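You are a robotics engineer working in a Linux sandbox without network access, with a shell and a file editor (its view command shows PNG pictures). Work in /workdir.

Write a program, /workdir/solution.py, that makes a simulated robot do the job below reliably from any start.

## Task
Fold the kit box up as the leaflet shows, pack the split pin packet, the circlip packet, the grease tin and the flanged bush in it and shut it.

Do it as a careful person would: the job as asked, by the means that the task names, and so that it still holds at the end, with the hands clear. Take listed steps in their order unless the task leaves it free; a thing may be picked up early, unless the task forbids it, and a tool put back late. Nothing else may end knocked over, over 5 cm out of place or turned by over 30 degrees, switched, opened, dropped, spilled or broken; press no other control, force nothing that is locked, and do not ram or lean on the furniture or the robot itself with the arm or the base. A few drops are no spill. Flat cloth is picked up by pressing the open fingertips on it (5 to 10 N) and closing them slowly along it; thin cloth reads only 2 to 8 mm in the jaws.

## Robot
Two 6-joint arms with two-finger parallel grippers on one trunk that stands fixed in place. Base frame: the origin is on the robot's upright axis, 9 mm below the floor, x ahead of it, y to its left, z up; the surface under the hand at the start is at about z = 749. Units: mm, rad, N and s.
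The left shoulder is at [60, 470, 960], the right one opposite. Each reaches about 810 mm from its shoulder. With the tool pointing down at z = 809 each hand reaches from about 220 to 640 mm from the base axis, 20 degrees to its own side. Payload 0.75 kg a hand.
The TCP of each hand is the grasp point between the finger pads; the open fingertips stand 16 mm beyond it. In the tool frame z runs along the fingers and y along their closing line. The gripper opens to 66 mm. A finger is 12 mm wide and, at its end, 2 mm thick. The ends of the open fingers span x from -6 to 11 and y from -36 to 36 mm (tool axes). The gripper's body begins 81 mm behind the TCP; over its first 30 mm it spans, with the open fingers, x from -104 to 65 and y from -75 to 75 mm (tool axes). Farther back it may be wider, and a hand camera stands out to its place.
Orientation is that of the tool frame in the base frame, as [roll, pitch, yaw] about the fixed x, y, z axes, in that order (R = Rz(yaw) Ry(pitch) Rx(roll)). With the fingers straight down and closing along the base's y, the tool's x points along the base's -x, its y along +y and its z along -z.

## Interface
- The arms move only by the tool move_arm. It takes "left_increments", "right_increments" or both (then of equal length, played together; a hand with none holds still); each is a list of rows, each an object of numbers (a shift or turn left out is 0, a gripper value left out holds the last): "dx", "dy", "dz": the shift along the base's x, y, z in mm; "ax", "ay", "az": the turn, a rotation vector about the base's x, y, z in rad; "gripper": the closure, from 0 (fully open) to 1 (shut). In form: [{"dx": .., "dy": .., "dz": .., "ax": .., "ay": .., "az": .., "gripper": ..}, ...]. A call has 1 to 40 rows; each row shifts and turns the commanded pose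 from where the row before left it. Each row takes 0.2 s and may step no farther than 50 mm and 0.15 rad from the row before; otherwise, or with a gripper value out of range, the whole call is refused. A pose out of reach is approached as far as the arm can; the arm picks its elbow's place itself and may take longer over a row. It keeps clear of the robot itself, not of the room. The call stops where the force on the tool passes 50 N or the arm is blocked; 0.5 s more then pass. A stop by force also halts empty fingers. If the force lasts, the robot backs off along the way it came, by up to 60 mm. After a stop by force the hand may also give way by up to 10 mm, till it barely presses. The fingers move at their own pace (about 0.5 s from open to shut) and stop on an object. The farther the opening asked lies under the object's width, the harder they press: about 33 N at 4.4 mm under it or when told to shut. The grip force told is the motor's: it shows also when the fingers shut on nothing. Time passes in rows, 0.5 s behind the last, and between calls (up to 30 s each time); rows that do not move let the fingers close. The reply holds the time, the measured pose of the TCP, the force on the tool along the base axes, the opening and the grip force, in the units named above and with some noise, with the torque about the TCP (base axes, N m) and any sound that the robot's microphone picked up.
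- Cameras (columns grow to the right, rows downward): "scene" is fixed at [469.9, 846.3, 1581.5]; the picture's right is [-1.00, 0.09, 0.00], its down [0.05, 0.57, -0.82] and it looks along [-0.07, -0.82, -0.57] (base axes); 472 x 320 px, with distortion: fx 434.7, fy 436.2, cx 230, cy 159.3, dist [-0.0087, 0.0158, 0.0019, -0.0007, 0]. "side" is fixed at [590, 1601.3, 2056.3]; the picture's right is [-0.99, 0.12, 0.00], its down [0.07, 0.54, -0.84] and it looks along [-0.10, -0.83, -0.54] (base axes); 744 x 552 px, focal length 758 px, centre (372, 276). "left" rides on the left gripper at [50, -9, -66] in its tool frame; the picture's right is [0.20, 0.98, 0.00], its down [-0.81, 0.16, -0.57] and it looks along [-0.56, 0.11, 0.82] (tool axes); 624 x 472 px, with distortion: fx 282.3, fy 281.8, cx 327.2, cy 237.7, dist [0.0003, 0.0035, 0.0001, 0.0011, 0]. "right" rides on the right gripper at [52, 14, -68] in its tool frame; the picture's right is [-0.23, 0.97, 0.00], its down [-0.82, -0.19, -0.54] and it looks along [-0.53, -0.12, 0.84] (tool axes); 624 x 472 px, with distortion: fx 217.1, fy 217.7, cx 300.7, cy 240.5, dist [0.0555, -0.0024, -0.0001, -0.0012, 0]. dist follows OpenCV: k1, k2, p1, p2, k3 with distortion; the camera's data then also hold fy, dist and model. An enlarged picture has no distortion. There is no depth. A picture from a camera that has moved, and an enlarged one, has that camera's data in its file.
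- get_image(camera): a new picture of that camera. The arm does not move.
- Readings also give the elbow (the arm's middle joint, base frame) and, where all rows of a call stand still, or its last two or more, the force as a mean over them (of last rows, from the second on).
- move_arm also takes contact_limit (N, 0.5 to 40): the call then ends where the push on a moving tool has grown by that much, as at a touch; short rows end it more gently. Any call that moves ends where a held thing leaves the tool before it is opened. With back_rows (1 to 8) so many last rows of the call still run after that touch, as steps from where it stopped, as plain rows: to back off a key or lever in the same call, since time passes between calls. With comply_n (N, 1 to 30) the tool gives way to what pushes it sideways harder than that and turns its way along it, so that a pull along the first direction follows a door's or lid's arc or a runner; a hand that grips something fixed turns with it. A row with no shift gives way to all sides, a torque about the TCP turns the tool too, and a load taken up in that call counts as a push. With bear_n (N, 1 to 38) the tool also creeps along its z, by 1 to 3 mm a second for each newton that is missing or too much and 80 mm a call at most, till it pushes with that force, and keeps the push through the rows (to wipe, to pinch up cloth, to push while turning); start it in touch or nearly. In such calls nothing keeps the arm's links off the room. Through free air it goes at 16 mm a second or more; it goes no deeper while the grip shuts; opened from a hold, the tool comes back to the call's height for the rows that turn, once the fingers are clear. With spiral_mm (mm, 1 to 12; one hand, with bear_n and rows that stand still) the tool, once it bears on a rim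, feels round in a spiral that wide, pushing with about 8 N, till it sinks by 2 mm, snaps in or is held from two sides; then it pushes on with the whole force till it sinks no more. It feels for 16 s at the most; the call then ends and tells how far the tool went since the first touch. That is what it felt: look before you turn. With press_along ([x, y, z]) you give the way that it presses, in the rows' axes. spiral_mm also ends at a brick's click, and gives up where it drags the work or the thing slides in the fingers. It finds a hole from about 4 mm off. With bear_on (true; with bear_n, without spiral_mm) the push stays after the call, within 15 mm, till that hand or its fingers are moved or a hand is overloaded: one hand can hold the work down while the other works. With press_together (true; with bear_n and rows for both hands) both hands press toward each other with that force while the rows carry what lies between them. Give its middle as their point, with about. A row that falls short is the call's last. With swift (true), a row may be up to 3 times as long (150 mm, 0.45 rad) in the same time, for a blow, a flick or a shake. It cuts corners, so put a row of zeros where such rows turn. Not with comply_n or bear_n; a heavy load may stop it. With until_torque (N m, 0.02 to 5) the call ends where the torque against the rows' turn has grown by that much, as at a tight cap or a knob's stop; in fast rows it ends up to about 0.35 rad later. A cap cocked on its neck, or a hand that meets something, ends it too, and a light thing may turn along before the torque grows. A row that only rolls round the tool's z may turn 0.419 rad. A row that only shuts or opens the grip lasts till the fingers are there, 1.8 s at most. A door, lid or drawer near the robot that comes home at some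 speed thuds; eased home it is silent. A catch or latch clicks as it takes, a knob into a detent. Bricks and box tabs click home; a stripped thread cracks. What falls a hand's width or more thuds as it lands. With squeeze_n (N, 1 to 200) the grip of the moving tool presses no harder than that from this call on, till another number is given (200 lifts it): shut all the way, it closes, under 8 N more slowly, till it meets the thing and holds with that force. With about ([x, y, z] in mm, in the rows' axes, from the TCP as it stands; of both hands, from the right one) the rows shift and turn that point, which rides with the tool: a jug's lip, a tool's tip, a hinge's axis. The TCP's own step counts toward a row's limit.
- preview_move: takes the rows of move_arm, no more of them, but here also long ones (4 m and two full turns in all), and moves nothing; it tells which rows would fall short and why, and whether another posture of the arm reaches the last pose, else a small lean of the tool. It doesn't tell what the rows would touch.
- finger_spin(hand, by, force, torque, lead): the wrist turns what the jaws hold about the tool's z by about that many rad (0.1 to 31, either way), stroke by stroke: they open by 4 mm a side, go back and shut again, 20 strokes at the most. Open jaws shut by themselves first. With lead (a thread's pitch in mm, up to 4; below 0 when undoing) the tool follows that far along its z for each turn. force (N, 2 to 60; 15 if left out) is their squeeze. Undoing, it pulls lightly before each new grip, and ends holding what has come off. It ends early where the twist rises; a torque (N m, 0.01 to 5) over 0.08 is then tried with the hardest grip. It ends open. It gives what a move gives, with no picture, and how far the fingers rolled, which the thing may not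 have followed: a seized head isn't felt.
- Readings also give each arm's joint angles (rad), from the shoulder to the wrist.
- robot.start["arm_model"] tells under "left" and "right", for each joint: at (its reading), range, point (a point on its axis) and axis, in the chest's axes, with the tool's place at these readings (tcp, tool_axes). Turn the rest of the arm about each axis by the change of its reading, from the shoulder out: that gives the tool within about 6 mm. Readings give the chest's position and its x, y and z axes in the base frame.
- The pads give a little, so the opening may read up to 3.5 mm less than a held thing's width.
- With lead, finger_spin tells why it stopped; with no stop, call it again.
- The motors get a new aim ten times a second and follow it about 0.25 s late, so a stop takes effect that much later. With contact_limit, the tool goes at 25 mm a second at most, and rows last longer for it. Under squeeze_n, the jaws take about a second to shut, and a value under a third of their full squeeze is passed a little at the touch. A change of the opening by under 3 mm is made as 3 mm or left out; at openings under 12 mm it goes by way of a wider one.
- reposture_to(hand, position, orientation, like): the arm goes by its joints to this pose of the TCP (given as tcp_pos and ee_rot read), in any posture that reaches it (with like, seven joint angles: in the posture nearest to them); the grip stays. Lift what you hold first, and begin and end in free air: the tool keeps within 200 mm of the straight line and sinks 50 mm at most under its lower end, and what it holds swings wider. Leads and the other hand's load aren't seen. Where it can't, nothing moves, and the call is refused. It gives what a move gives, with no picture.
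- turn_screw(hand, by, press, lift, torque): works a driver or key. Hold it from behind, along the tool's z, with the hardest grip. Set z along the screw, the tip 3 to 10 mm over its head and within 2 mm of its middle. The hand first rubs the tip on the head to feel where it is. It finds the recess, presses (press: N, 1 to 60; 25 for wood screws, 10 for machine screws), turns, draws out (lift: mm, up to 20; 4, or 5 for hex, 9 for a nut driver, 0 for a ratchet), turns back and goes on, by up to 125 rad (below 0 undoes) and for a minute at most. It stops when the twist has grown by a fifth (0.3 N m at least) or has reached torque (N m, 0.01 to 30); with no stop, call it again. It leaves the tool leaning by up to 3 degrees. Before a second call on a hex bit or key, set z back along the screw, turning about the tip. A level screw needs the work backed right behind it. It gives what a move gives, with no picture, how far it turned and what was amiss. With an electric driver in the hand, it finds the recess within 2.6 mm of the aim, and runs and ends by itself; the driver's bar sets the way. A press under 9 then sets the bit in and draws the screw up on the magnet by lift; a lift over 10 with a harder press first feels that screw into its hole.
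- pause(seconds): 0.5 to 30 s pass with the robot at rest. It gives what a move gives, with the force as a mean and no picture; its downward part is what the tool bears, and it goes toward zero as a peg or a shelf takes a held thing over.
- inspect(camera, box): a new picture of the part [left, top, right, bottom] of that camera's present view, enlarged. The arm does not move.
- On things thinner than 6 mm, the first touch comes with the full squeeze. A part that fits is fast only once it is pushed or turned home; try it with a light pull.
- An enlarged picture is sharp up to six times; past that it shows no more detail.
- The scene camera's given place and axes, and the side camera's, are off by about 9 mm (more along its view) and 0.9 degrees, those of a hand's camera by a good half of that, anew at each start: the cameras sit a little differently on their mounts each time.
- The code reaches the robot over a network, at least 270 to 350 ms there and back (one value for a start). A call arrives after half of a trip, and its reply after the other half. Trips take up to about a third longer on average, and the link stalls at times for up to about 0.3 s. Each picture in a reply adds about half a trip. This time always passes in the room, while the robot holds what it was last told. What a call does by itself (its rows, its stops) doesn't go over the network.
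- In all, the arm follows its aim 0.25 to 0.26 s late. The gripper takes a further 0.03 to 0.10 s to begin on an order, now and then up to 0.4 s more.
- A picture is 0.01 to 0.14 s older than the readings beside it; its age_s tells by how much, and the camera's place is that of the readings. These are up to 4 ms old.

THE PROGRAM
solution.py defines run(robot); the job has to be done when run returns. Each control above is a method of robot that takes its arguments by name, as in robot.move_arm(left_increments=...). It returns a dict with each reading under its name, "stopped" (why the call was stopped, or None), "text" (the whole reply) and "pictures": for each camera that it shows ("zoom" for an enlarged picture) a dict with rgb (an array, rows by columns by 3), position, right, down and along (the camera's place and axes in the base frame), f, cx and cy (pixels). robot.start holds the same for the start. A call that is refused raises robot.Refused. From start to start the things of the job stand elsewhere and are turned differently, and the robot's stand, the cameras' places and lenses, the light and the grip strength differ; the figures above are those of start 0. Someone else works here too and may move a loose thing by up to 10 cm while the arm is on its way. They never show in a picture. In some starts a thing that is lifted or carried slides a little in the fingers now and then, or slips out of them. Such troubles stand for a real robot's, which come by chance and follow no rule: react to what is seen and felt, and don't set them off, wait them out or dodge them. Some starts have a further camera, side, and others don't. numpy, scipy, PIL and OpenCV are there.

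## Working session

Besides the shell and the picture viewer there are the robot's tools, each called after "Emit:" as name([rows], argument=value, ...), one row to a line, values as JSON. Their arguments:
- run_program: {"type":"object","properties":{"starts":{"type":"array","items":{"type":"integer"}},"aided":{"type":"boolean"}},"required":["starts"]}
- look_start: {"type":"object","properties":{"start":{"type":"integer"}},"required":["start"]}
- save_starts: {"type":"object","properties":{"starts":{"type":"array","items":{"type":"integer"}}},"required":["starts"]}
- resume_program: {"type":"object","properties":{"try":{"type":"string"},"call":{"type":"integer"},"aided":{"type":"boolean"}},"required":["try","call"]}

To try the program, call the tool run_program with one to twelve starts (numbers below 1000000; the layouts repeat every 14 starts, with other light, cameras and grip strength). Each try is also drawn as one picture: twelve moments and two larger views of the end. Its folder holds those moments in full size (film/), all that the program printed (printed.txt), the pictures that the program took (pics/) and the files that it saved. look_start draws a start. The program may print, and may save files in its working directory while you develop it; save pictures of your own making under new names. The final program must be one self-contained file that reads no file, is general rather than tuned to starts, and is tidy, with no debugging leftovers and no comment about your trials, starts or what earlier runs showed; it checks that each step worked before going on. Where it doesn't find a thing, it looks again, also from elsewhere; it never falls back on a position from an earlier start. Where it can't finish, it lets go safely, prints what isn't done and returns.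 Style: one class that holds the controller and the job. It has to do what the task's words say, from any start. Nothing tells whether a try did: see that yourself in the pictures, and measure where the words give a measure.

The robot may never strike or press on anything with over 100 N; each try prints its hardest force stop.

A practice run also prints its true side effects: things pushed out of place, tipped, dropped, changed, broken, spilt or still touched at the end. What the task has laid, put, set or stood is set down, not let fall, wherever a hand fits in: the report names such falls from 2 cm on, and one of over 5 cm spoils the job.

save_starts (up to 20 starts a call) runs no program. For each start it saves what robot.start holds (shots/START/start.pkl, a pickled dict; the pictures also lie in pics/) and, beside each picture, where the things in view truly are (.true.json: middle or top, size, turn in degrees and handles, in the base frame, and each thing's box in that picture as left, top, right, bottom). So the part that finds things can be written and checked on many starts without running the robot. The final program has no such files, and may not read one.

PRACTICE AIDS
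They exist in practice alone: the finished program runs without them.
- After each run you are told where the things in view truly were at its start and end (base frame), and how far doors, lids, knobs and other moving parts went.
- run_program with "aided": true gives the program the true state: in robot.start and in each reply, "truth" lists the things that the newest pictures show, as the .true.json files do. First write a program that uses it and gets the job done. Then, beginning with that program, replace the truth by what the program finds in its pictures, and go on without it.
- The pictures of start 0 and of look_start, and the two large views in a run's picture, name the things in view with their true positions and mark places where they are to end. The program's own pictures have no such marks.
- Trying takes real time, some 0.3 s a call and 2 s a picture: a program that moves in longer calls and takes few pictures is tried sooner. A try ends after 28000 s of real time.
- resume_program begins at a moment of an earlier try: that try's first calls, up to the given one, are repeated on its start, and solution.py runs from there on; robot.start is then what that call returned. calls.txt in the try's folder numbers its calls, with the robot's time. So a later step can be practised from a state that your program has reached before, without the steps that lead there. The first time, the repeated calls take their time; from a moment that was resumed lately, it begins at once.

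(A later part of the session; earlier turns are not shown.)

```bash
cd /workdir; sed -n 1,420p dev/core.py
```

```text
"""Folds the kit box, packs the four parts from the tray into it and shuts it."""
import contextlib
import copy
import itertools
import re

import cv2
import numpy as np
from scipy.ndimage import map_coordinates
from scipy.optimize import least_squares
from scipy.signal import fftconvolve
from scipy.spatial import ConvexHull
from scipy.spatial.transform import Rotation

inv, norm, rad = np.linalg.inv, np.linalg.norm, np.radians
deg = np.degrees  # dev
EX, EY, EZ = np.eye(3)


def rx(a):
    c, s = np.cos(a), np.sin(a)
    return np.array([[1, 0, 0], [0, c, -s], [0, s, c]])


def ry(a):
    c, s = np.cos(a), np.sin(a)
    return np.array([[c, 0, s], [0, 1, 0], [-s, 0, c]])


def rz(a):
    c, s = np.cos(a), np.sin(a)
    return np.array([[c, -s, 0], [s, c, 0], [0, 0, 1]])


def turn(vector):
    return cv2.Rodrigues(np.array(vector, float))[0]


def turn_of(matrix):
    return Rotation.from_matrix(matrix).as_rotvec()


def pose(rotation=None, place=(0, 0, 0)):
    frame = np.eye(4)
    frame[:3, 3] = place
    if rotation is not None:
        frame[:3, :3] = rotation
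    return frame


def put(frame, points):
    return np.asarray(points, float) @ frame[:3, :3].T + frame[:3, 3]


def unit(vector):
    vector = np.asarray(vector, float)
    return vector / np.maximum(norm(vector, axis=-1, keepdims=True), 1e-9)


def heading(frame):
    return np.arctan2(frame[1, 0], frame[0, 0])


def blend(first, second, share):
    swing = turn(share * turn_of(second[:3, :3] @ first[:3, :3].T))
    return pose(swing @ first[:3, :3], first[:3, 3] + share * (second[:3, 3] - first[:3, 3]))


def lattice(spans, step):
    axes = [np.linspace(low, high, int(np.ceil((high - low) / step)) + 1) for low, high in spans]
    return np.stack(np.meshgrid(*axes, indexing='ij'), -1).reshape(-1, len(spans))


def sample(image, pixels):
    return map_coordinates(image, [pixels[..., 1], pixels[..., 0]], order=1, mode='constant')


# The arms. Joint angles are mirrored for the left arm so that both share one model.
HANDS = {'left': -1, 'right': 1}
OTHER = {'left': 'right', 'right': 'left'}
UPPER_ARM, FOREARM, HAND = np.array([59.55, 0, 300]), 300.0, 199.8
LOW = np.array([-3.05, -1.81, 0.25, -3.05, -1.83, -3.05])
HIGH = np.array([3.05, 1.22, 3.10, 3.05, 2.19, 3.05])
GIVE = np.array([18, 4, 4, 40, 15, 40]) * 1e-3      # rad per N m
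TIP = pose(place=(4.2, 0, 16))                         # the fingertips in the tool frame
OPEN = 66.0
FINGER = np.array([(x, y, z) for z, xs, ys in (
    (16, (-2, 10), (0, 2)), (-32, (-18, 21), (3, 22)), (-50, (-25, 29), (5, 26)),
    (-62, (-25, 27), (5, 26)), (-80, (-20, 15), (5, 26))) for x in xs for y in ys], float)
FINGER_FACES = np.unique(ConvexHull(FINGER).equations.round(3), axis=0)
BLOCKS = np.array([((-38, 32), (-75, 75), (-112, -81)), ((-106, -30), (-25, 25), (-135, -84)),
                   ((-32, 32), (-38, 38), (-225, -110)), ((36, 68), (-32, 32), (-92, -56))], float)
BALL = 34 * np.r_[np.eye(3), -np.eye(3), unit(list(itertools.product((1, -1), repeat=3)))]
PLATFORM = lattice([(-200, 184), (-620, 620), (772, 838)], 2000)
SHELL = np.concatenate([lattice(block, 30) for block in BLOCKS])

# The blank, in its own frame: x to the right, y toward the lid, z up from the bench.
# Each panel: its parent, a point on its crease, the crease's axis and its outline.
CARD = 3.0
BENCH = 742.0                                          # a first guess; the cameras measure it


def both_halves(half):
    return half + [(-x, y) for x, y in reversed(half)]


PANELS = {
    'floor': (None, None, None, both_halves([(101.5, -71.5), (101.5, 71.5)])),
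    'front': ('floor', (0, -71.5), -EX, both_halves([(103, -120.7), (103, -77.5), (101.5, -71.5)])),
    'top': ('front', (0, -120.7), -EX, both_halves([(99, -127.7), (99, -120.7)])),
    'inner': ('top', (0, -127.7), -EX, both_halves(
        [(39, -174.8), (41, -177.7), (71, -177.7), (73, -174.8), (96.4, -174.8), (99, -127.7)])),
    'back': ('floor', (0, 71.5), EX, both_halves([(101.3, 71.5), (101.3, 120.7)])),
    'lid': ('back', (0, 120.7), EX, both_halves([(97, 120.7), (97, 254.2)])),
    'flap': ('lid', (0, 254.2), EX, both_halves([(92.4, 254.2), (80.3, 294.3)])),
}
for _s in (1, -1):
    for _name, _parent, _point, _axis, _outline in (
            ('side', 'floor', (101.5, 0), -_s * EY,
             [(101.5, -68.2), (150.7, -68.2), (150.7, 68.2), (101.5, 68.2)]),
            ('front ear', ('side', _s), (126.7, -68.2), -EX,
             [(104.5, -128.4), (138.8, -128.4), (148.7, -108.3), (148.7, -68.2), (104.5, -68.2)]),
            ('back ear', ('side', _s), (126.7, 68.2), EX,
             [(104.5, 68.2), (148.7, 68.2), (148.7, 104.3), (138.8, 124.5), (104.5, 124.5)]),
            ('wing', 'lid', (97, 187), -_s * EY,
             [(97, 126.8), (104.2, 128), (113.4, 133.7), (122.6, 144.1), (130.6, 157.1),
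              (137.8, 171.3), (137.8, 231.2), (97, 247.3)])):
        PANELS[_name, _s] = (_parent, (_s * _point[0], _point[1]), _axis,
                             [(_s * x, y) for x, y in _outline][::_s])
CREASES = [name for name in PANELS if name != 'floor']


def rim_points():
    """Points round each panel: its number, the place, the way out, and the number of the panel creased there."""
    for number, (name, panel) in enumerate(PANELS.items()):
        ring = np.pad(panel[3], ((0, 0), (0, 1)))
        for a, b in zip(ring, np.roll(ring, -1, 0)):
            length, way = norm(b - a), unit(b - a)
            out = np.cross(way, EZ)
            crease = sum(k for k, (parent, point, axis, _) in enumerate(PANELS.values())
                         if k and (parent == name or k == number) and abs(axis @ way) > .99 and abs((a[:2] - point) @ out[:2]) < 1)
            for along in np.linspace(2.5, length - 2.5, int(length / 5) + 1) if length > 8 else ():
                yield number, a + along * way, out, crease


RIMS = [np.array(column) for column in zip(*rim_points())]
BOUNDS = np.array([np.resize(ConvexHull(panel[3]).equations, (8, 3)) for panel in PANELS.values()])


class Core:
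    """Controller."""
    squeeze = 200
    dry = clicked = False

    def __init__(self, robot):
        self.robot = robot
        self.now = robot.start
        chest = np.array(robot.start['chest position'])
        self.shoulder = {h: chest + robot.start['arm_model'][h]['point'][1] for h in HANDS}
        self.zero = {h: np.zeros(6) for h in HANDS}          # true joint angles less the readings
        self.mount = {}                                      # each hand camera in its tool frame
        self.aim = {h: pose(place=8 * EZ) @ self.reading(h) for h in HANDS}      # the commanded pose
        self.drift = {h: np.zeros(6) for h in HANDS}         # the way each joint last moved
        self.push = {h: np.zeros(3) for h in HANDS}
        self.width = {h: self.now[h + '_gripper_width'] for h in HANDS}
        self.goal = {h: self.joints(h) for h in HANDS}
        self.lag, self.lag_spread = {}, {}
        for hand in HANDS:
            self.lag[hand] = np.r_[np.zeros(6), 2.5, 2, 6, 1.5, 3, 4, 2, 4, 2, 1.4, np.zeros(6)]
            spread = np.r_[3, 3, 4, 15, 15, 8, .5, .5, 5, 1, 2, 2, 1, 2, 1, .4, np.ones(6)]
            self.lag_spread[hand] = np.diag(spread ** 2)
            self.mount[hand] = inv(self.reading(hand)) @ self.lens_pose(robot.start['pictures'][hand])
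        self.fixed = {name: self.lens_pose(shot) for name, shot in robot.start['pictures'].items()
                      if name not in HANDS}
        self.lens = {name: {k: v for k, v in shot.items() if k != 'rgb'}
                     for name, shot in robot.start['pictures'].items()}
        self.rest = {'left': np.array([-.55, -.2, 1.85, 0, 1.45, 0]), 'right': np.array([.3, -.2, 1.85, 0, 1.45, 0])}
        self.box = None
        self.fold = dict.fromkeys(CREASES, 0.0)

    # ------------------------------------------------------------------ kinematics

    def chain(self, hand, q):
        """The joints' axes, a point on each axis, and the tool frame."""
        waist = rz(q[0])
        elbow = self.shoulder[hand] + waist @ ry(q[1]) @ UPPER_ARM
        fore = waist @ ry(q[1] + q[2]) @ rz(q[3])
        wrist = elbow + FOREARM * fore[:, 2]
        tool = fore @ ry(q[4]) @ rz(q[5])
        axes = np.array([EZ, waist[:, 1], waist[:, 1], fore[:, 2], fore[:, 1], tool[:, 2]])
        points = np.array([self.shoulder[hand]] * 2 + [elbow] + [wrist] * 3)
        return axes, points, pose(tool, wrist + HAND * tool[:, 2])

    def solve(self, hand, tool, near):
        """The joint angles nearest to `near` for a tool frame; out of reach, the stretched arm."""
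        wrist = tool[:3, 3] - HAND * tool[:3, 2] - self.shoulder[hand]
        upper, crank = norm(UPPER_ARM), np.arctan2(UPPER_ARM[0], UPPER_ARM[2])
        bend = np.arccos(np.clip((wrist @ wrist - upper ** 2 - FOREARM ** 2) / (2 * upper * FOREARM), -1, 1))
        lean = (np.arctan2(np.hypot(*wrist[:2]), wrist[2])
                - np.arctan2(FOREARM * np.sin(bend), upper + FOREARM * np.cos(bend)))
        waist = np.arctan2(wrist[1], wrist[0])
        m = (rz(waist) @ ry(lean + bend)).T @ tool[:3, :3]
        q = np.array([waist, lean - crank, bend + crank, np.arctan2(m[1, 2], m[0, 2]),
                      np.arccos(np.clip(m[2, 2], -1, 1)), np.arctan2(m[2, 1], -m[2, 0])])
        if near is None:
            return q
        flipped = q + [0, 0, 0, np.pi, -2 * q[4], np.pi]
        options = [near + (x - near + np.pi) % (2 * np.pi) - np.pi for x in (q, flipped)]
        return min(options, key=lambda x: np.abs(x - near).sum())

    def reading(self, hand):
        return pose(Rotation.from_euler('xyz', self.now[hand + '_ee_rot']).as_matrix(),
                    self.now[hand + '_tcp_pos'])

    def joints(self, hand):
        if self.dry:
            return self.goal[hand]
        s = HANDS[hand]
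        told = np.delete(self.now[hand + '_joint angles'], 2) * [s, 1, 1, s, 1, s]
        tool = self.reading(hand)
        axes, points, model = self.chain(hand, told)
        miss = np.r_[(tool[:3, 3] - model[:3, 3]) / .1, turn_of(tool[:3, :3] @ model[:3, :3].T) / 1e-3]
        slope = np.r_[np.cross(axes, model[:3, 3] - points).T / .1, axes.T / 1e-3]
        return told + np.linalg.solve(slope.T @ slope + np.eye(6) / 7e-4 ** 2, slope.T @ miss)

    def tip_at(self, hand, q):
        return self.chain(hand, q + self.zero[hand])[2] @ TIP

    def joints_for(self, hand, tip, near):
        zero = self.zero[hand]
        return self.solve(hand, tip @ inv(TIP), None if near is None else near + zero) - zero

    def tip(self, hand):
        """Where the fingertips truly are."""
        return self.tip_at(hand, self.joints(hand))

    def wanted(self, hand):
        """Where the fingertips were last sent."""
        return self.tip_at(hand, self.goal[hand])

    # ------------------------------------------------------------------ motion

    def lag_terms(self, hand, q, drift, relief=0):
        """Maps the lag model (aim offset, sag, friction, local rest) to each joint's lag in rad."""
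        axes, points, tool = self.chain(hand, q)
        weights = ((1, .79, .27 * points[1] + .73 * points[2]), (2, .73, .37 * points[2] + .63 * points[3]),
                   (5, .96, put(tool, (-15, 0, -106))))
        load = np.zeros(6)
        for last, mass, place in weights:
            load[:last + 1] += (np.cross(place - points, -9.81e-3 * mass * EZ) * axes).sum(1)[:last + 1]
        slope = np.r_[np.cross(axes, tool[:3, 3] - points).T * 1e-3, axes.T * .2]
        offset = np.linalg.solve(slope.T @ slope + 1e-4 * np.eye(6), slope.T) * [1, 1, 1, .2, .2, .2]
        return 1e-3 * np.c_[offset, np.diag(load)[:, [1, 2, 4]], -np.diag(drift),
                            -np.eye(6)[1] * drift * np.abs(load - relief), np.eye(6)]

    def learn_lag(self, hand, travel):
        """Kalman update of the lag model from an arm at rest in free air."""
        q = self.joints(hand)
        terms = self.lag_terms(hand, q, self.drift[hand])
        axes, points, tool = self.chain(hand, q)
        slope = np.r_[np.cross(axes, tool[:3, 3] - points).T / .6, axes.T / 4e-3]
        miss = slope @ (q - self.solve(hand, self.aim[hand], q) - terms @ self.lag[hand])
        terms = slope @ terms
        spread = self.lag_spread[hand]
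        spread[-6:, -6:] += np.diag([1, 2, 3, 2, 2, 2]) ** 2 * min(1, .1 + 3 * travel)
        gain = spread @ terms.T @ inv(terms @ spread @ terms.T + np.eye(6))
        self.lag[hand] = self.lag[hand] + gain @ miss
        self.lag_spread[hand] = spread - gain @ terms @ spread
        self.advance(hand, self.lag[hand][:6] * np.repeat((1, 1e-3), 3))
        self.lag[hand][:6] = 0

    def advance(self, hand, step):
        self.aim[hand] = pose(turn(step[3:]) @ self.aim[hand][:3, :3], self.aim[hand][:3, 3] + step[:3])

    def row(self, hand, q, push, width):
        """The rows that bring the joints to q, with the fingertips pushing as asked."""
        self.drift[hand] = np.clip(self.drift[hand] + (q - self.goal[hand]) / 8e-4, -1, 1)
        self.goal[hand], self.push[hand], self.width[hand] = q, push, width
        axes, points, tool = self.chain(hand, q)
        torque = np.cross(axes, (tool @ TIP)[:3, 3] - points) @ push * 1e-3
        order = q - self.lag_terms(hand, q, self.drift[hand], torque) @ self.lag[hand] + GIVE * torque
        aim, last = self.chain(hand, order)[2], self.aim[hand]
        step = np.r_[aim[:3, 3] - last[:3, 3], turn_of(aim[:3, :3] @ last[:3, :3].T)]
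        step /= max(1, norm(step[:3]) / 45, norm(step[3:]) / .14)
        self.advance(hand, step)
        row = dict(zip(('dx', 'dy', 'dz', 'ax', 'ay', 'az'), step.tolist()))
        return dict(row, gripper=float(np.clip(1 - width / OPEN, 0, 1)))

    def play(self, tracks, free=True):
        """Plays one list of (joints, push, width) for each hand, a row for each entry."""
        if self.dry:
            for hand, track in tracks.items():
                self.goal[hand], self.push[hand], self.width[hand] = track[-1]
            return
        before, length, done = dict(self.goal), max(map(len, tracks.values())), 0
        while done < length:
            count = -(-(length - done) // -(-(length - done) // 40))
            rows = {hand + '_increments': [self.row(hand, *track[min(done + k, len(track) - 1)]) for k in range(count)]
                    for hand, track in tracks.items()}
            self.now = self.robot.move_arm(**rows, squeeze_n=self.squeeze)
            self.clicked |= 'click' in self.now['text']
            fault = self.now['stopped']
            if fault:
                for hand in HANDS:
                    if self.push[hand].any():
                        tracks.setdefault(hand, [(self.goal[hand], self.push[hand], self.width[hand])])
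                    self.resume(hand)
                slip = re.search(r'row (\d+).*left the tool', fault)
                if not slip:
                    raise RuntimeError(f"a move was {fault.split(' (the')[0]}")
                print('  slip stop', slip[1])  # dev
                count = int(slip[1]) - (done + int(slip[1]) == length)
            done += count
        for hand in tracks:
            if hand + ' hand out of reach' in self.now['text']:
                print('  out of reach', hand)  # dev
                self.resume(hand)
                if norm((self.tip(hand) - self.tip_at(hand, tracks[hand][-1][0]))[:3, 3]) > 12:
                    raise RuntimeError(f'the {hand} hand fell short')
            elif free and norm(self.push[hand]) < .01:
                self.learn_lag(hand, np.abs(self.goal[hand] - before[hand]).max())

    def resume(self, hand):
        """Takes the commanded pose up again after a stop, which leaves the arm floating where it is."""
        q = self.goal[hand] = self.joints(hand)
        self.push[hand], self.drift[hand] = np.zeros(3), np.zeros(6)
        self.aim[hand] = self.chain(hand, q - self.lag_terms(hand, q, self.drift[hand]) @ self.lag[hand])[2]
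        self.lag_spread[hand][:6, :6] += np.diag([4, 4, 4, 12, 12, 12]) ** 2

    def track(self, hand, tips, speed, push=None, width=None):
        """Rows through the fingertip poses, eased in and out; push and width change on the way."""
        rate, last = min(.55, speed / 60), self.wanted(hand)
        postures, places, times = [self.goal[hand]], [-1], [0]
        for index, tip in enumerate(tips):
            length, angle = norm(tip[:3, 3] - last[:3, 3]), norm(turn_of(tip[:3, :3] @ last[:3, :3].T))
            count = int(max(length / 8, angle / .03)) + 1
            for share in np.arange(1, count + 1) / count:
                q = self.joints_for(hand, blend(last, tip, share), postures[-1])
                times.append(times[-1] + max(length / count / speed, angle / count / rate,
                                             np.abs(q - postures[-1]).max() / rate / 1.2, 1e-3))
                postures.append(q)
                places.append(index - 1 + share)
            last = tip
        postures = np.array(postures)
        if (postures[1:] < LOW).any() or (postures[1:] > HIGH).any():
            raise RuntimeError(f'the {hand} hand cannot reach')
        count = int(np.ceil(times[-1] / .2)) + 2
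        pace = np.minimum(1, np.minimum(np.arange(1, count + 1) / 2, np.arange(count, 0, -1) / 3))
        pushes = np.vstack([self.push[hand], self.push[hand] if push is None else push])
        widths = np.atleast_1d(self.width[hand] if width is None else width)
        rows = []
        for share in np.cumsum(pace) / pace.sum():
            place = np.interp(share * times[-1], times, places)
            stage = share if len(pushes) == 2 else place + 1
            rows.append((np.array([np.interp(share * times[-1], times, column) for column in postures.T]),
                         np.array([np.interp(stage, np.arange(len(pushes)), column) for column in pushes.T]),
                         np.interp(place, np.arange(len(widths)), widths)))
        return rows

    def move(self, hand, *tips, speed=100, push=None, width=None, free=True):
        self.play({hand: self.track(hand, tips or [self.wanted(hand)], speed, push, width)}, free)

    def settle(self, hand, within=1.0):
        for _ in range(3):
            if norm(self.tip(hand)[:3, 3] - self.wanted(hand)[:3, 3]) < within:
                break
            goal, self.goal[hand] = self.goal[hand], self.joints(hand)
            self.play({hand: [(goal, self.push[hand], self.width[hand])]})

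    def wait(self, seconds):
        if not self.dry:
            self.now = self.robot.pause(seconds=seconds)

    def swing(self, hand, q, width=None):
        """Goes through free air by the joints."""
        start = self.goal[hand]
        tips = [self.tip_at(hand, start + share * (q - start)) for share in np.linspace(0, 1, 13)[1:]]
        self.move(hand, *tips, speed=170, width=width)

    # ------------------------------------------------------------------ cameras

    @staticmethod
    def lens_pose(shot):
        u, _, v = np.linalg.svd(np.c_[shot['right'], shot['down'], shot['along']])
        return pose(u @ v, shot['position'])

    @staticmethod
    def pixels(shot, points):
        """Projects points given in the camera's frame."""
        depth = np.maximum(points[..., 2], 1e-3)
        x, y = points[..., 0] / depth, points[..., 1] / depth
        k = shot.get('dist', np.zeros(5))
        r = np.minimum(x * x + y * y, 3.5)
        gain = 1 + r * (k[0] + r * (k[1] + r * k[4]))
        a, b = np.clip(x, -2, 2), np.clip(y, -2, 2)
        u = x * gain + 2 * k[2] * a * b + k[3] * (r + 2 * a * a)
        v = y * gain + 2 * k[3] * a * b + k[2] * (r + 2 * b * b)
        return np.stack([shot['f'] * u + shot['cx'], shot.get('fy', shot['f']) * v + shot['cy']], -1)

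    def hulls(self, hand, q, width):
        """The arm as convex lumps, each given by its corners."""
        _, points, tool = self.chain(hand, q + self.zero[hand])
        crank = points[1] + rz(q[0]) @ ry(q[1]) @ (UPPER_ARM * EZ)
        return ([put(tool, (FINGER + width / 2 * EY) * [1, s, 1]) for s in (1, -1)]
                + [put(tool, list(itertools.product(*block))) for block in BLOCKS]
                + [np.r_[points[2] + BALL, points[3] + BALL], np.r_[points[1] + 1.6 * BALL, points[2] + BALL, crank + BALL]])

    def shoot(self, camera, about=None, radius=200):
        """A picture with its true camera pose and a mask of what the arms leave in sight."""
        if about is None:
            shot = dict(self.robot.get_image(camera=camera)['pictures'][camera])
        else:
            lens = self.lens[camera]
            centre = put(inv(self.fixed[camera]), about)
            middle, reach = self.pixels(lens, centre), lens['f'] * radius / centre[2] * np.array([1.25, .85])
            size = 2 * np.array([lens['cx'], lens['cy']])
            frame = np.r_[np.clip(middle - reach, 0, size - 40), np.clip(middle + reach, 30, size - 10)]
            shot = dict(self.robot.inspect(camera=camera, box=[int(v) for v in frame])['pictures']['zoom'])
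        shot['name'] = camera
        if camera in HANDS:
```

```bash
cd /workdir; sed -n 130,220p dev/see.py; cat dev/dbg.py; cat tmp/st.py tmp/fp.py tmp/sum.py
```

```text
        """How well the pictures bear these folds out, by the card's rims and its outline."""
        finds = [self.match(shot, self.box, fold, 2.5, 2) for shot in shots]
        return sum(2 * np.minimum(found['strength'] / 8, 1).sum() - .7 * len(found['sought'])
                   + .5 * shot['tint'][self.shadow(shot, fold)].sum() for shot, found in zip(shots, finds))

    def refine(self, shots, spread, reaches):
        """Fits the box's place and folds to the rims; returns the share of them that was found."""
        box, fold = self.box, np.array([self.fold[name] for name in CREASES])
        scale = np.r_[.05, 8, 8, [spread[name] for name in CREASES], [1.2] * 3 * len(shots)]

        def errors(x):
            y = x * scale
            self.box, self.fold = box @ pose(rz(y[0]), (*y[1:3], 0)), dict(zip(CREASES, fold + y[3:3 + len(fold)]))
            frames = self.frames(self.fold)
            parts = [self.misses(shot, found, pose(place=slip) @ inv(shot['pose']) @ self.box, frames)
                     for shot, found, slip in zip(shots, finds, y[3 + len(fold):].reshape(-1, 3))]
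            gaps = np.concatenate(parts) / reach * 3
            return np.r_[np.sign(gaps) * np.sqrt(np.log1p(gaps ** 2)) * .7, x]
        x = np.zeros(len(scale))
        for reach in reaches:
            finds = [self.match(shot, self.box, self.fold, reach) for shot in shots]
            x = least_squares(errors, x, max_nfev=8).x
            rest = errors(x)[:-len(x)]
        return (np.abs(rest) < .8).sum() / (sum(len(found['sought']) for found in finds) + 30)

    def fit(self, shots, changed):
        """The box's place and folds from pictures, where the creases named may be far from their guess."""
        moving = set(changed)
        for name in CREASES:
            if PANELS[name][0] in moving:
                moving.add(name)
        skip, start, fits = [k for k, name in enumerate(PANELS) if name in moving], (self.box, self.fold), []
        for reach, step in ((24, 4), (126, 7)):
            self.box, self.fold = start
            self.locate(shots, skip, reach, step)
            self.refine(shots, dict.fromkeys(CREASES, .5), (6, 3))
            for shot in shots:
                shot['tint'] = self.tint(shot)
            for name in sorted(changed, key=CREASES.index) + [name for name in CREASES if name not in self.fast]:
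                guess, rate = start[1][name], .12 if name in changed else .3
                most = np.clip(guess + 25, 30 * (name in changed), 97 if name in ('back', 'lid') else 180)
                angles = {self.fold[name], *np.arange(0, most, 5 if name in changed else 8.)}
                self.fold = max(({**self.fold, name: angle} for angle in angles),
                                key=lambda fold: self.evidence(shots, fold) - rate * min(abs(fold[name] - guess), 30)
                                - 4 * (name not in changed and fold[name] != self.fold[name]))
            loose = [name for name in CREASES if name in changed or abs(self.fold[name] - start[1][name]) > 3]
            share = self.refine(shots, {name: 8 if name in loose else 1 for name in CREASES}, (5, 3, 2))
            fits.append((share, self.box, self.fold))
            if share > .35:
                break
        share, self.box, self.fold = fits[-1 if share > fits[0][0] + .05 else 0]
        self.fold = {name: start[1][name] if name in self.fast else angle * (angle > 3.5 or start[1][name] < 0)
                     for name, angle in self.fold.items()}
        return share

    def refit(self, shots):
        """As fit, for a box that may have sprung into any of its usual shapes."""
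        start, fits = (self.box, self.fold), []
        for moved in (False, True):
            self.box, self.fold = start
            for shot in shots:
                shot['tint'] = self.tint(shot)
            if moved:
                self.fit(shots, ())
            for names, shapes in SHAPES.items():
                if names[0] not in self.fast:
                    self.fold = max([self.fold] + [{**self.fold, **dict(zip(names, shape))} for shape in shapes],
                                    key=lambda fold: self.evidence(shots, fold))
                    share = self.fit(shots, names)
            fits.append((share, self.box, self.fold))
            if share > .5:
                break
        share, self.box, self.fold = max(fits, key=lambda fit: fit[0])
        if share < .15:
            self.box, self.fold = start
            raise RuntimeError('the box is not to be made out')

    def glance(self):
        middle = put(self.box, (0, 50, 25))
        shots = [self.shoot(camera, middle, 240) for camera in self.fixed]
        for hand in HANDS:
            if not shots or unit(put(inv(self.tip(hand) @ inv(TIP) @ self.mount[hand]), middle))[2] > .3 and norm((self.tip(hand)[:3, 3] - middle)[:2]) < 330:
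                shots.append(self.shoot(hand))
        return shots

    def look(self, expect=(), place=None):
        """Brings the box's place and folds up to date, from what is expected and what the cameras show."""
        self.fold.update(expect)
        self.box = self.box if place is None else place
        if not self.dry and self.fit(self.glance(), list(expect)) < .12:
            raise RuntimeError('the box is not where it should be')
"""Development helpers: state snapshots for resume_program, truth printing."""
import pickle,numpy as np,cv2,os,glob
from core import *
np.set_printoptions(suppress=True,linewidth=200,precision=1)
NAMES={'front wall':'front','wall top':'top','inner wall':'inner','back wall':'back','lid':'lid','lid flap':'flap'}
for w,s in HANDS.items():
    NAMES.update({w+' side':('side',s),w+' front ear':('front ear',s),w+' back ear':('back ear',s),w+' lid wing':('wing',s)})
def short(k): return k if isinstance(k,str) else 'LR'[k[1]>0]+''.join(w[0] for w in k[0].split())
class Spy:
    def __init__(s,robot): s.r=robot;s.start=robot.start;s.Refused=robot.Refused;s.n=0;s.last=robot.start;s.trace=[]
    def __getattr__(s,name):
        def f(**k):
            s.n+=1;s.last=getattr(s.r,name)(**k)
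            s.trace.append((s.n,name,{a:b for a,b in s.last.items() if a!='pictures'}))
            for a in s.last['text'].splitlines():
                if any(w in a.lower() for w in('sound','hear','micro','click','thud')): print('  SOUND',s.n,a[:200])
            return s.last
        return f
class Dbg:
    def truth(s): return {t['name']:t for t in s.robot.last.get('truth',[])}
    def true_fold(s): return {NAMES[n[8:]]:t['now'] for n,t in s.truth().items() if n[8:] in NAMES}
    def true_box(s):
        b=s.truth().get('kit box');return None if b is None else pose(rz(rad(b['yaw'])),np.array(b['centre'])-[0,0,1.5])
    def note(s,*a):
        if not s.dry or s.__dict__.get('loud'): print('  ',*a)
    def tell(s,tag,*hands):
        if s.dry: return
        o=f'[{s.robot.n}] {tag}:';b=s.truth().get('kit box')
        if b: d=inv(s.box)@s.__dict__.get("off",np.eye(4))@s.true_box();o+=' box%s y%.0f t%s'%(d[:3,3].round().astype(int),deg(np.arctan2(d[1,0],d[0,0])),b['tilt'])
        old=s.__dict__.setdefault('told',{});new={k:v for k,v in s.true_fold().items() if abs(v-old.get(k,0))>1.5};old.update(new)
        o+=' '+' '.join(f'{short(k)}={v:.0f}' for k,v in sorted(new.items(),key=lambda x:short(x[0])))
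        for h in hands: o+=f" | {h[0]} {put(inv(s.box),s.tip(h)[:3,3])} e{s.box[:3,:3].T@(s.tip(h)-s.wanted(h))[:3,3]} F{(s.box[:3,:3].T@s.now[h+'_force']).round().astype(int)} w{s.now[h+'_gripper_width']:.0f} g{s.now[h+'_grasp_force']:.0f}"
        print(' '.join(o.split()),flush=True)
    def mark(s,name):
        if s.dry: return
        pickle.dump(({k:v for k,v in s.__dict__.items() if k!='robot'},s.robot.n),open(f'state_{name}.pkl','wb'));print('MARK',name,s.robot.n,flush=True)
    @classmethod
    def restore(cls,robot,run,name):
        s=cls.__new__(cls);d,n=pickle.load(open(f'/workdir/runs/{run}/state_{name}.pkl','rb'));s.__dict__.update(d);s.robot=Spy(robot);s.robot.n=n;s.__dict__.pop('last',0);return s
    @classmethod
    def find(cls,robot,*runs):
        best=None
        for f in sum([glob.glob(f'/workdir/runs/{r}_start*/state_*.pkl') for r in runs],[]):
            if f.split('/')[-2].split('start')[1]!=os.getcwd().split('start')[-1] and 'start' in os.getcwd(): continue
            now=pickle.load(open(f,'rb'))[0]['now'];e=abs(now['t']-robot.start['t'])/5+sum(norm(np.subtract(now[h+'_tcp_pos'],robot.start[h+'_tcp_pos'])) for h in HANDS)
            if best is None or e<best[0]: best=e,f
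        print('  from',best);return cls.restore(robot,best[1].split('/')[-2],best[1].split('state_')[1][:-4])
    def snap(s,tag,cam='scene',at=(0,0,30),r=130):
        if s.dry: return
        sh=s.shoot(cam) if cam in HANDS else s.shoot(cam,put(s.box,at),r);cv2.imwrite(f'v{s.robot.n:03d}_{tag}.png',sh['rgb'][...,::-1]);return sh
    def at(s,p,z=(0,0,-1),y=(1,0,0)):
        z=unit(z);x=unit(np.cross(y,z));return s.box@pose(np.c_[x,np.cross(z,x),z],p)
    def to(s,h,T,width=None):
        q=s.joints_for(h,T,None);print('  q',h,np.round(q,2).tolist());s.swing(h,q,width)
    def play(s,tracks,free=True):
        super().play(tracks,free)
        if s.dry: return
        with open('lag.pkl','ab') as f:
            for h in tracks:
                q=s.joints(h);ax,pt,T=s.chain(h,q);J=np.cross(ax,(T@TIP)[:3,3]-pt)*1e-3
                pickle.dump(dict(n=s.robot.n,h=h,q=q,e=q-s.solve(h,s.aim[h],q)-s.lag_terms(h,q,0*q)@s.lag[h],d=s.drift[h].copy(),t=J@s.now[h+'_force'],p=s.push[h]),f)
    def upright(s,h,p,bend=.6):
        P=put(s.box,p);d=s.box[:3,:3].T@unit((s.shoulder[h]-P)*[1,1,0])
        for a in range(0,80,3):
            z=lean(a,d)
            if s.joints_for(h,s.at(p,z,np.cross(d,EZ)),None)[2]>bend: return z,np.cross(d,EZ)
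def guarded(f):
    def run(robot):
        import sys
        out=sys.stdout;sys.stdout=open('full.txt','w')
        inner(robot)
        sys.stdout.close();sys.stdout=out
        print(''.join([l[:160] for l in open('full.txt') if not l.startswith((' ','[','MARK','STEP','blank','calib'))][-4:]))
    def inner(robot):
        try: f(robot)
        except Exception as e:
            import traceback;print('ERROR',repr(e),[(x.name,x.lineno) for x in traceback.extract_tb(e.__traceback__)][1:])
    return run
def lean(a,d=(1,0,0)): return -np.cos(rad(a))*EZ-np.sin(rad(a))*unit(d)
from job import *
class X(Dbg,Job):
    trust=True
    def log(s,tag,shots,**k):
        S=[{**{a:b for a,b in x.items() if a not in('tan','hue','light','rgb','free')},'png':cv2.imencode('.png',np.dstack([x['rgb'],x['free'].astype('u1')]))[1]} for x in shots]
        pickle.dump(dict(shots=S,box=s.box,fold=dict(s.fold),tray=s.tray,things=s.truth(),off=s.__dict__.get('off'),**k),open(f'log_{s.robot.n:04d}_{tag}.pkl','wb'))
    def shoot(s,*a,**k):
        sh=super().shoot(*a,**k);s.__dict__.setdefault('T',{}).update(s.truth());return sh
    def fine_box(s,T):
        F={NAMES[n[8:]]:t['now'] for n,t in T.items() if n[8:] in NAMES};fr=s.frames({**s.fold,**F});A=[];B=[]
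        if 'kit box' in T: A.append((0,0));B.append(T['kit box']['centre'][:2])
        for n,t in T.items():
            k=NAMES.get(n[8:]);p=k
            while p and p!='floor' and p in F: p=PANELS[p][0]
            if k and p=='floor': A.append(put(fr[PANELS[k][0]],(*PANELS[k][1],1.5))[:2]);B.append(t['pivot'][:2])
        if len(A)<3: return None,F
        A=np.array(A)@[1,1j];B=np.array(B)@[1,1j];a=np.angle(((B-B.mean())*np.conj(A-A.mean())).sum());c=B.mean()-A.mean()*np.exp(1j*a)
        return pose(rz(a),(c.real,c.imag,s.box[2,3])),F
    def true_box(s):
        b=s.truth().get('kit box');return None if b is None else pose(rz(rad(b['yaw'])),(*b['centre'][:2],s.box[2,3]+b['centre'][2]-s.__dict__.setdefault('z0',b['centre'][2])))
    def anchor(s): s.off=s.box@inv(s.fine_box(s.T)[0]);s.true_box()
    def look(s,expect=(),place=None):
        s.fold.update(expect)
        if place is not None: s.box=place
        if s.dry: return
        shots=s.glance();B,F=s.fine_box(s.T);B=None if B is None else s.off@B
        s.log('look',shots,expect=dict(expect),B=B,F=F)
        share=s.fit(shots,list(expect));s.judge('look %.2f'%share,B,F)
        if share<.12: raise RuntimeError('the box is not where it should be')
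    def glance(s): s.T={};return super().glance()
    def refit(s,shots):
        B,F=s.fine_box(s.T);B=None if B is None else s.off@B
        s.log('review',shots,expect={},B=B,F=F);super().refit(shots);s.judge('review',B,F)
    def judge(s,o,B,F):
        if B is not None:
            d=inv(B)@s.box
            if s.apart(B,s.box)>5:
                o+=' BADPOSE %s %.1f'%(d[:2,3],deg(heading(d)))
                if not s.trust: s.box=B
        for k,v in F.items():
            if abs(v-s.fold[k])>6 and k not in s.fast:
                o+=' BAD %s %.0f/%.0f'%(short(k),s.fold[k],v)
                if not s.trust: s.fold[k]=v
        s.robot.last=dict(s.robot.last,truth=list(s.T.values()));s.tell(o)
    def begin(s,k,name):
        print('STEP',k,name,'t=%.0f'%s.now['t'],'call',s.robot.n,flush=True)
        pickle.dump(({k:v for k,v in s.__dict__.items() if k!='robot'},s.robot.n),open(f'state_{s.robot.n}.pkl','wb'))
        if k>=s.__dict__.get('last',99) or s.attempt>=s.__dict__.get('most',9): raise SystemError('enough')
    def go(s):
        left=s.work()
        if left: print('FAILED',left[0]);return
        for h in HANDS: s.clear(h)
        s.mark('end');s.look();print('DONE',{short(k):round(v) for k,v in s.true_fold().items()})
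R,L='right','left'
import sys,re,glob
# st.py run step(s) pattern [starts]: lines of full.txt within these steps
steps=sys.argv[2].split(',');pat=re.compile(sys.argv[3])
for d in sorted(glob.glob(f'/workdir/runs/{sys.argv[1]}_start*')):
    n=d.split('start')[1]
    if sys.argv[4:] and n not in sys.argv[4:]: continue
    on=False;print('==',n)
    for l in open(d+'/full.txt'):
        m=re.match(r'STEP (\d+).*call (\d+)',l)
        if m: on=m[1] in steps or '@'+m[2] in steps
        elif on and pat.search(l):
            l=re.sub(r'-?\d+\.\d*',lambda x:str(round(float(x[0]))) if not x[0].startswith('0.') or len(x[0])<4 else x[0],l)
            print(re.sub(r'\[ ','[',' '.join(l.split())).replace(' y0 t0','').replace(' y-0 t0','').replace('box[0 0 0]','')[:200])
import glob,re,sys
for f in sorted(sum([glob.glob(f'runs/{r}_start*/full.txt') for r in sys.argv[1:]],[])):
    t=open(f).read()
    if 'STEP 10' not in t: continue
    L=[l for l in t.split('STEP 10')[1].splitlines() if re.search(r'\] (raised|prised)',l)][:3]
    o=[]
    for l in L:
        m=re.search(r'e\[(.*?)\] F\[(.*?)\] w(\d+) g(\d+)',l);fl=re.search(r'flap=(\d+)',l)
        o.append('f%s e%s F%s w%s g%s'%(fl and fl[1],','.join(str(round(float(x))) for x in m[1].split()[1:]),','.join(m[2].split()),m[3],m[4]))
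    print(f.split('/')[1][-3:],*o,sep=' | ')
import sys,glob,re
for d in sorted(glob.glob(f'/workdir/runs/{sys.argv[1]}_start*')):
    n=int(d.split('start')[1]);o=f'{n}(L{n%14}):'
    for l in open(d+'/full.txt'):
        m=re.match(r'STEP (\d+).*call (\d+)',l)
        if m: o+=f' {m[1]}'+(f'@{m[2]}' if int(m[1])>5 else '')
        elif 'move to' in l: o+='m'
        elif 'BADPOSE' in l: o+=' <'+re.search(r'BADPOSE.*?\] \S+',l)[0]+'>'
        elif 'slip stop' in l or 'out of reach' in l or 'SOUND' in l and 'click' not in l: o+=' <'+l.strip()[:50]+'>'
        elif not l.startswith((' ','[','MARK','blank','calib')): o+=' <<'+l.strip()[:150]+'>>'
    print(o)
```

```bash
cd /workdir; python tmp/sum.py 101 | cut -c1-700; python tmp/st.py 101 10 . 239 | head -50
```

```text
224(L0): 0mmm 1 2m 3 4 5m 6@313 7@343 9@399m 10@453 11@500 12@536 13@557 14@581 15@608 <<DONE {'Rbe': 89, 'back': 87, 'Rw': 96, 'lid': 92, 'Rs': 90, 'Lbe': 89, 'top': 93, 'Rfe': 90, 'Lw': 100, 'flap': 87}>>
229(L5): 0m <BADPOSE [3.2 0.7] 1.1:> <BADPOSE [11.9 0.4] 2.7> 1 1 2 3 4 5m <<fold the left front ear: the right hand has no hold>> 5m <BADPOSE [-1.5 2.6] 2.3:> 6@273 7@303 <BADPOSE [-3.4 0.9] -0.6> <BADPOSE [ 4.5 -1.2] 0.8> <BADPOSE [3.9 0.9] 0.6> 8@353 9@394 <BADPOSE [ 0.6 -28. ] 2.0> <BADPOSE [-4.3 1.1] -0.8> 10@435m <BADPOSE [-1.1 3.8] -0.7> <BADPOSE [16.3 7.5] 1.5> <BADPOSE [ 1.3 20.5] -6.2> <<raise the back wall: the box is not where it should be>> <BADPOSE [-1. 22.5] -0.3> 11@508 12@537m <BADPOSE [-1. -8.3] 0.3:> 13@573 <BADPOSE [-0.1 15. ] 1.2:> 14@595m <<pack part 4 of 4: a move was stopped in row 1 (right hand): the force on the tool passed its limit at 50 N>> <BADPOSE [-2.4 5.4] 4.
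231(L7): 0 1m 2m 3 4 5m 6@258m 7@301m 8@378m 9@431 10@476 11@525 12@555 13@576 14@600 15@623m <<DONE {'Rbe': 89, 'lid': 92, 'Rw': 100, 'back': 87, 'Rs': 90, 'top': 93, 'Lbe': 89, 'Rfe': 90, 'flap': 87, 'inner': 86}>>
233(L9): 0mmm 1 1 2 3 4 5m 6@317 7@349 9@407 9@426 10@466m 11@523 12@555 13@584 14@616 14@630 <<pack part 4 of 4: the part did not go into the box>> 14@690m 15@742 <<DONE {'Rbe': 89, 'back': 87, 'Rw': 97, 'lid': 93, 'Rs': 89, 'Lbe': 89, 'top': 86, 'Rfe': 90, 'Lw': 98}>>
237(L13): 0 1 2m 3m 4 5m <out of reach left> 6@252m 7@298m <<lock the front wall: the finger is not on the front wall>> 7@342m <<lock the front wall: the front wall is not up>> 7@390m <<lock the front wall: the front wall is not up>> 7@443m <<lock the front wall: the front wall is not up>> 7@493m 8@559 9@604m 10@657 11@703 12@734 13@757 14@780 15@799m <<DONE {'Rbe': 89, 'lid': 92, 'back': 87, 'Rw': 100, 'Rs': 90, 'Lbe': 89, 'top': 94, 'Rfe': 90, 'flap': 87, 'Lw': 100}>>
238(L0): 0mmm 0 1 2m 3 4 5m 6@344 7@377 <slip stop 15> 9@439m 10@497 11@546 12@582 <<pack part 2 of 4: the part is not in the fingers>> 12@613 13@648 14@669m 15@704 <<DONE {'Rbe': 89, 'back': 87, 'lid': 92, 'Rw': 99, 'Rs': 89, 'Lbe': 90, 'Lw': 100, 'top': 91, 'Rfe': 90, 'flap': 87}>>
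239(L1): 0mmm 0 0m 1 1 1m 2m 3 4 5m 6@424m 7@467m 8@536 9@552 9@568 9@584m 9@621 10@665 10@691 10@708m 10@748 10@766m 10@808 10@828 <<ERROR SystemError('enough') [('run', 9), ('go', 129), ('work', 1270), ('begin', 127)]>>
241(L3): 0mm 1 2 3m 4 5m 6@295 7@326 <slip stop 1> 9@381 10@425m 11@480 12@510 13@539m 14@571m 15@611 <<DONE {'Rbe': 89, 'back': 88, 'Rw': 95, 'lid': 93, 'Rs': 89, 'Lbe': 89, 'top': 87, 'Lw': 98, 'Rfe': 90, 'flap': 87}>>
245(L7): 0 <BADPOSE [-3.9 -1.7] 1.4> 1m 2m 3 4m 5m 6@282m 7@327m 8@393m 8@420 8@437m 8@461 8@477m 8@501 <BADPOSE [ 1.6 -5.1] -2.0:> 9@539 9@557 10@599 11@647 12@684 13@709 <BADPOSE [-2.1 -3.9] -1.3> <<pack part 3 of 4: the box is not where it should be>> <BADPOSE [-1.6 -4. ] -0.5:> 13@747 <BADPOSE [-1.9 23.2] -2.1:> 14@793 15@817 <<DONE {'Rbe': 89, 'lid': 93, 'back': 88, 'Rw': 98, 'Rs': 89, 'Lbe': 89, 'top': 91, 'Rfe': 90, 'flap': 87, 'Lw': 100}>>
247(L9): 0mm 1 1 2 3 4 5m 6@333 7@367 <slip stop 13> <slip stop 1> 9@429 10@479m 11@539 12@576 13@608 14@641 14@652 15@686 <<DONE {'Rbe': 89, 'back': 87, 'lid': 92, 'Lbe': 89, 'Rw': 96, 'Rs': 89, 'Lw': 100, 'top': 87, 'Ls': 89}>>
249(L11): 0 1m 2m 3 4m 5m 6@293 <<crease the front wall: the edge did not come up>> 6@342 7@372m 8@441 9@485 10@532m 11@591 12@624 13@649 14@672 15@696 <<DONE {'Rbe': 89, 'back': 88, 'lid': 93, 'Rw': 99, 'Lbe': 89, 'Rs': 89, 'Lw': 100, 'top': 88, 'Ls': 89, 'flap': 87}>>
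251(L13): 0 1 2m 3m 4 5m 6@264 7@297m <slip stop 1> 8@364m 9@415 10@459 10@483 11@525 12@550 13@573 14@596 15@619m <<shut the lid: the left hand cannot reach>> 15@659 <<shut the lid: the right hand has no room>> 15@679 <<shut the lid: the right hand has no room>> 15@698 <<shut the lid: the right hand has no room>> 15@719 <<shut the lid: the right hand has no room>> 15@741 <<shut the lid: the right hand has no room>> 15@761 <<ERROR SystemError('enough') [('run', 9), ('go', 129), ('work', 1270), ('begin', 127)]>>
== 239
choose l ((-100, -20, 51), 45, -20, -90) limits 14
choose r (-1, 0, 0) 18
[677] down: box[-1 0 0] y-1 t0 | r [1 264 0] e[1 -1 -2] F[1 -1 14] w66 g1
[679] caught: box[0 -1 0] y-1 t0 | r [1 265 0] e[1 0 -1] F[-2 1 21] w57 g4
[680] raised: box[0 -1 0] y-1 t0 flap=5 | r [2 266 2] e[2 0 -2] F[-5 8 18] w56 g9
[681] prised: box[0 -1 0] y-1 t0 flap=0 | r [2 254 6] e[2 -8 -4 ] F[-4 5 18] w40 g0
[682] prised: box[0 -1 0] y-1 t0 | r [3 250 13] e[3 -7 -6] F[-4 7 24] w38 g0
[691] look 0.62: 
choose r (-1, -25, 0) 18
[694] down:  | r [-22 264 1] e[2 -2 -1] F[1 -1 13] w65 g0
[696] caught:  | r [-23 265 1] e[2 0 -1] F[0 1 24] w58 g5
[697] raised:  flap=5 | r [-22 265 2] e[2 0 -2] F[-4 7 18] w57 g5
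[698] prised:  flap=1 | r [-22 256 7] e[3 -7 -4] F[-3 7 20] w42 g0
[699] prised:  | r [-22 252 14] e[4 -5 -6] F[-3 8 25] w40 g0
[708] look 0.59: box[0 -1 0]
move to [302 -188] -130 [-5, (2, 18)]
choose r (('side', -1), 0, -1, 0) thing 18
[719] carried: box[10 4 0] y15 t0 | r [-89 -23 29] e[-1 3 0] F[-5 -2 -2] w2 g21
[724] look 0.71: box[-1 0 0]
choose l ((-100, -20, 51), 40, -10, 90) wrist 17
choose r (-1, 0, 0) 18
[734] down: box[-1 0 0] | r [2 264 1] e[2 -1 -1] F[1 0 13] w65 g0
[736] caught: box[-1 0 0] | r [2 266 0] e[2 0 -1] F[-1 1 24] w58 g5
[737] raised: box[-1 0 0] flap=6 | r [2 266 2] e[2 0 -2] F[-6 11 18] w57 g8
[738] prised: box[-1 0 0] flap=0 | r [3 255 6] e[3 -8 -4] F[-3 7 21] w40 g0
[739] prised: box[-1 0 0] | r [3 251 13] e[3 -6 -6] F[-2 8 24] w38 g0
[748] look 0.62: box[-1 0 0]
choose r (-1, 0, 0) 18
[752] down: box[-1 0 0] | r [3 264 1] e[3 -1 -1] F[2 -1 13] w65 g0
[754] caught: box[-1 0 0] | r [2 265 1] e[2 0 -1] F[-2 3 24] w58 g5
[755] raised: box[-1 0 0] flap=5 | r [3 267 2] e[3 1 -2] F[-5 10 18] w54 g11
[756] prised: box[-1 0 0] flap=0 | r [3 257 6] e[3 -6 -4] F[0 7 22] w39 g0
[757] prised: box[-1 0 0] | r [4 251 13 ] e[4 -6 -6] F[-5 8 24] w38 g0
[766] look 0.66: box[-1 0 0]
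move to [302 -200] -115 [-1, (2, 15)]
choose r (('side', -1), 0, -1, 0) 18
[776] carried: box[10 5 0] y16 t0 | r [-88 -21 29] e[1 0 -1] F[-5 0 -2] w2 g18
[781] look 0.66: 
choose l ((-100, 0, 51), 45, -20, 90) limits 16
choose r (-1, 0, 0) 18
[794] down:  | r [2 264 0] e[2 -2 -1] F[-1 1 11] w66 g0
[796] caught:  | r [3 266 0] e[3 0 -1] F[-1 2 23] w57 g5
[797] raised:  Ls=90 flap=6 | r [2 266 3] e[2 0 -1] F[-6 13 17] w57 g9
[798] prised:  flap=0 | r [3 254 6] e[3 -9 -4] F[-2 6 20] w39 g0
[799] prised:  | r [4 250 13] e[4 -7 -6 ] F[-2 7 23] w38 g0
[808] look 0.63: 
choose r (-1, -25, 0) 18
[814] down:  | r [-23 264 1] e[2 -1 -1 ] F[-1 0 13] w66 g1
[816] caught:  | r [-23 266 1] e[2 0 -1] F[-1 2 26] w58 g5
```

```bash
cd /workdir; python tmp/fp.py 100 101 094
```

```text
212 | f6 e-2,0 F1,6,26 w62 g11 | f24 e-1,0 F2,7,26 w60 g10 | f55 e-2,0 F6,8,35 w55 g8
213 | f6 e0,-1 F-4,6,18 w60 g9 | f23 e-1,-2 F-1,7,16 w58 g10 | f53 e-2,-2 F6,6,31 w53 g8
215 | f5 e0,0 F-1,6,24 w60 g10 | f23 e1,0 F-2,8,24 w59 g10 | f54 e1,0 F4,9,32 w54 g8
217 | f6 e0,-1 F-5,11,21 w59 g9 | f24 e1,-1 F-4,12,21 w58 g10 | f55 e0,-1 F-3,13,25 w53 g6
218 | f6 e1,0 F-1,8,26 w60 g12 | f24 e2,0 F-2,9,24 w58 g10 | f53 e2,0 F5,10,36 w53 g6
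219 | f7 e-1,-1 F-3,7,21 w61 g9 | f25 e0,-1 F-2,9,22 w60 g10 | f56 e0,-1 F0,9,32 w54 g5
220 | f6 e0,-1 F-6,11,20 w60 g12 | f24 e1,-1 F-4,11,21 w58 g9 | f54 e1,-1 F-2,12,27 w53 g6
221 | f6 e0,-1 F0,6,23 w58 g9 | f23 e1,0 F1,8,24 w56 g8 | f51 e1,0 F-4,11,28 w52 g5
222 | f6 e0,-1 F-2,7,22 w58 g9 | f23 e1,-2 F-1,8,22 w57 g9 | f52 e1,-2 F0,9,28 w52 g8
223 | f7 e-1,-1 F-2,10,24 w60 g11 | f25 e-1,-1 F-2,9,26 w59 g10 | f57 e-1,0 F0,5,25 w53 g6
224 | f6 e0,-2 F-4,9,20 w59 g9 | f24 e0,-2 F-3,9,22 w58 g7 | f54 e0,-2 F-1,9,28 w53 g6
225 | f6 e-1,-1 F-5,10,18 w60 g9 | f24 e0,-2 F-5,11,19 w59 g9 | f55 e-1,-1 F-2,8,30 w53 g6
227 | f6 e-2,-1 F-2,6,21 w60 g10 | f23 e0,-1 F-5,9,22 w58 g8 | f53 e-2,-1 F2,8,30 w54 g7
228 | f5 e-1,-1 F3,6,28 w60 g11 | f24 e0,-1 F1,6,28 w58 g10 | f54 e0,-1 F7,8,34 w53 g8
229 | f5 e1,-1 F-3,8,22 w58 g8 | f23 e1,-1 F-1,10,24 w57 g9 | f52 e1,-1 F3,9,32 w52 g5
230 | f6 e0,-2 F-2,8,22 w58 g10 | f22 e1,-2 F-4,11,19 w56 g10 | f6 e-4,-5 F1,8,26 w40 g0
231 | f6 e-1,-1 F-3,10,21 w60 g9 | f24 e-1,-1 F-1,10,24 w59 g7 | f56 e-2,-1 F3,4,31 w53 g5
233 | f6 e-2,-1 F1,5,24 w61 g10 | f25 e-1,-1 F0,7,24 w60 g9 | f56 e-2,-1 F6,8,32 w54 g7
234 | f6 e1,0 F-2,7,24 w58 g8 | f24 e2,0 F-3,8,25 w57 g8 | f54 e2,0 F-1,10,31 w52 g7
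235 | f6 e0,-2 F-4,10,17 w58 g8 | f23 e0,-2 F-1,8,21 w56 g8 | f52 e-1,-2 F-1,10,29 w52 g7
236 | f6 e-2,-2 F-2,8,20 w60 g9 | f24 e-1,-1 F-2,8,19 w59 g8 | f55 e-1,-2 F1,9,29 w53 g6
224 | f6 e0,-2 F-5,9,20 w59 g9 | f24 e0,-2 F-2,8,22 w58 g8 | f53 e0,-2 F-1,10,27 w53 g6
229 | f5 e-3,-1 F-5,7,20 w58 g8 | f22 e-3,-1 F-1,8,20 w57 g9 | f51 e-3,-1 F3,8,31 w52 g10
231 | f6 e-1,-1 F-3,11,21 w60 g11 | f24 e-1,-1 F-1,9,25 w58 g10 | f55 e-1,-1 F1,6,31 w53 g6
233 | f6 e-3,-1 F-2,6,23 w63 g10 | f24 e-2,-1 F0,8,19 w61 g9 | f56 e-2,0 F2,7,31 w55 g7
237 | f7 e-1,-1 F-3,10,23 w60 g10 | f24 e-1,-1 F-2,9,25 w58 g10 | f56 e-1,0 F1,5,32 w53 g6
238 | f6 e-1,-2 F-2,8,21 w60 g8 | f23 e0,-2 F-1,7,23 w58 g9 | f54 e-1,-2 F-2,9,28 w53 g7
239 | f5 e0,-2 F-5,8,18 w56 g9 | f0 e-8,-4 F-4,5,18 w40 g0 | fNone e-7,-6 F-4,7,24 w38 g0
241 | f7 e1,-1 F-2,6,23 w59 g8 | f24 e1,-1 F-2,9,25 w58 g8 | f54 e1,0 F4,10,32 w53 g6
245 | f6 e2,-1 F-3,9,21 w58 g8 | f24 e2,-1 F-2,10,22 w57 g9 | f53 e2,-1 F-1,9,26 w52 g8
247 | f6 e0,-1 F-3,7,22 w58 g9 | f23 e1,-1 F-2,9,24 w56 g10 | f51 e1,-2 F5,8,33 w52 g5
249 | f6 e0,-2 F-3,9,22 w59 g9 | f23 e0,-1 F-2,8,26 w58 g8 | f53 e-1,-1 F-3,10,29 w53 g7
251 | f6 e0,-2 F-5,11,18 w59 g8 | f23 e0,-2 F-2,9,18 w57 g8 | f10 e-5,-6 F-2,6,26 w40 g0
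```

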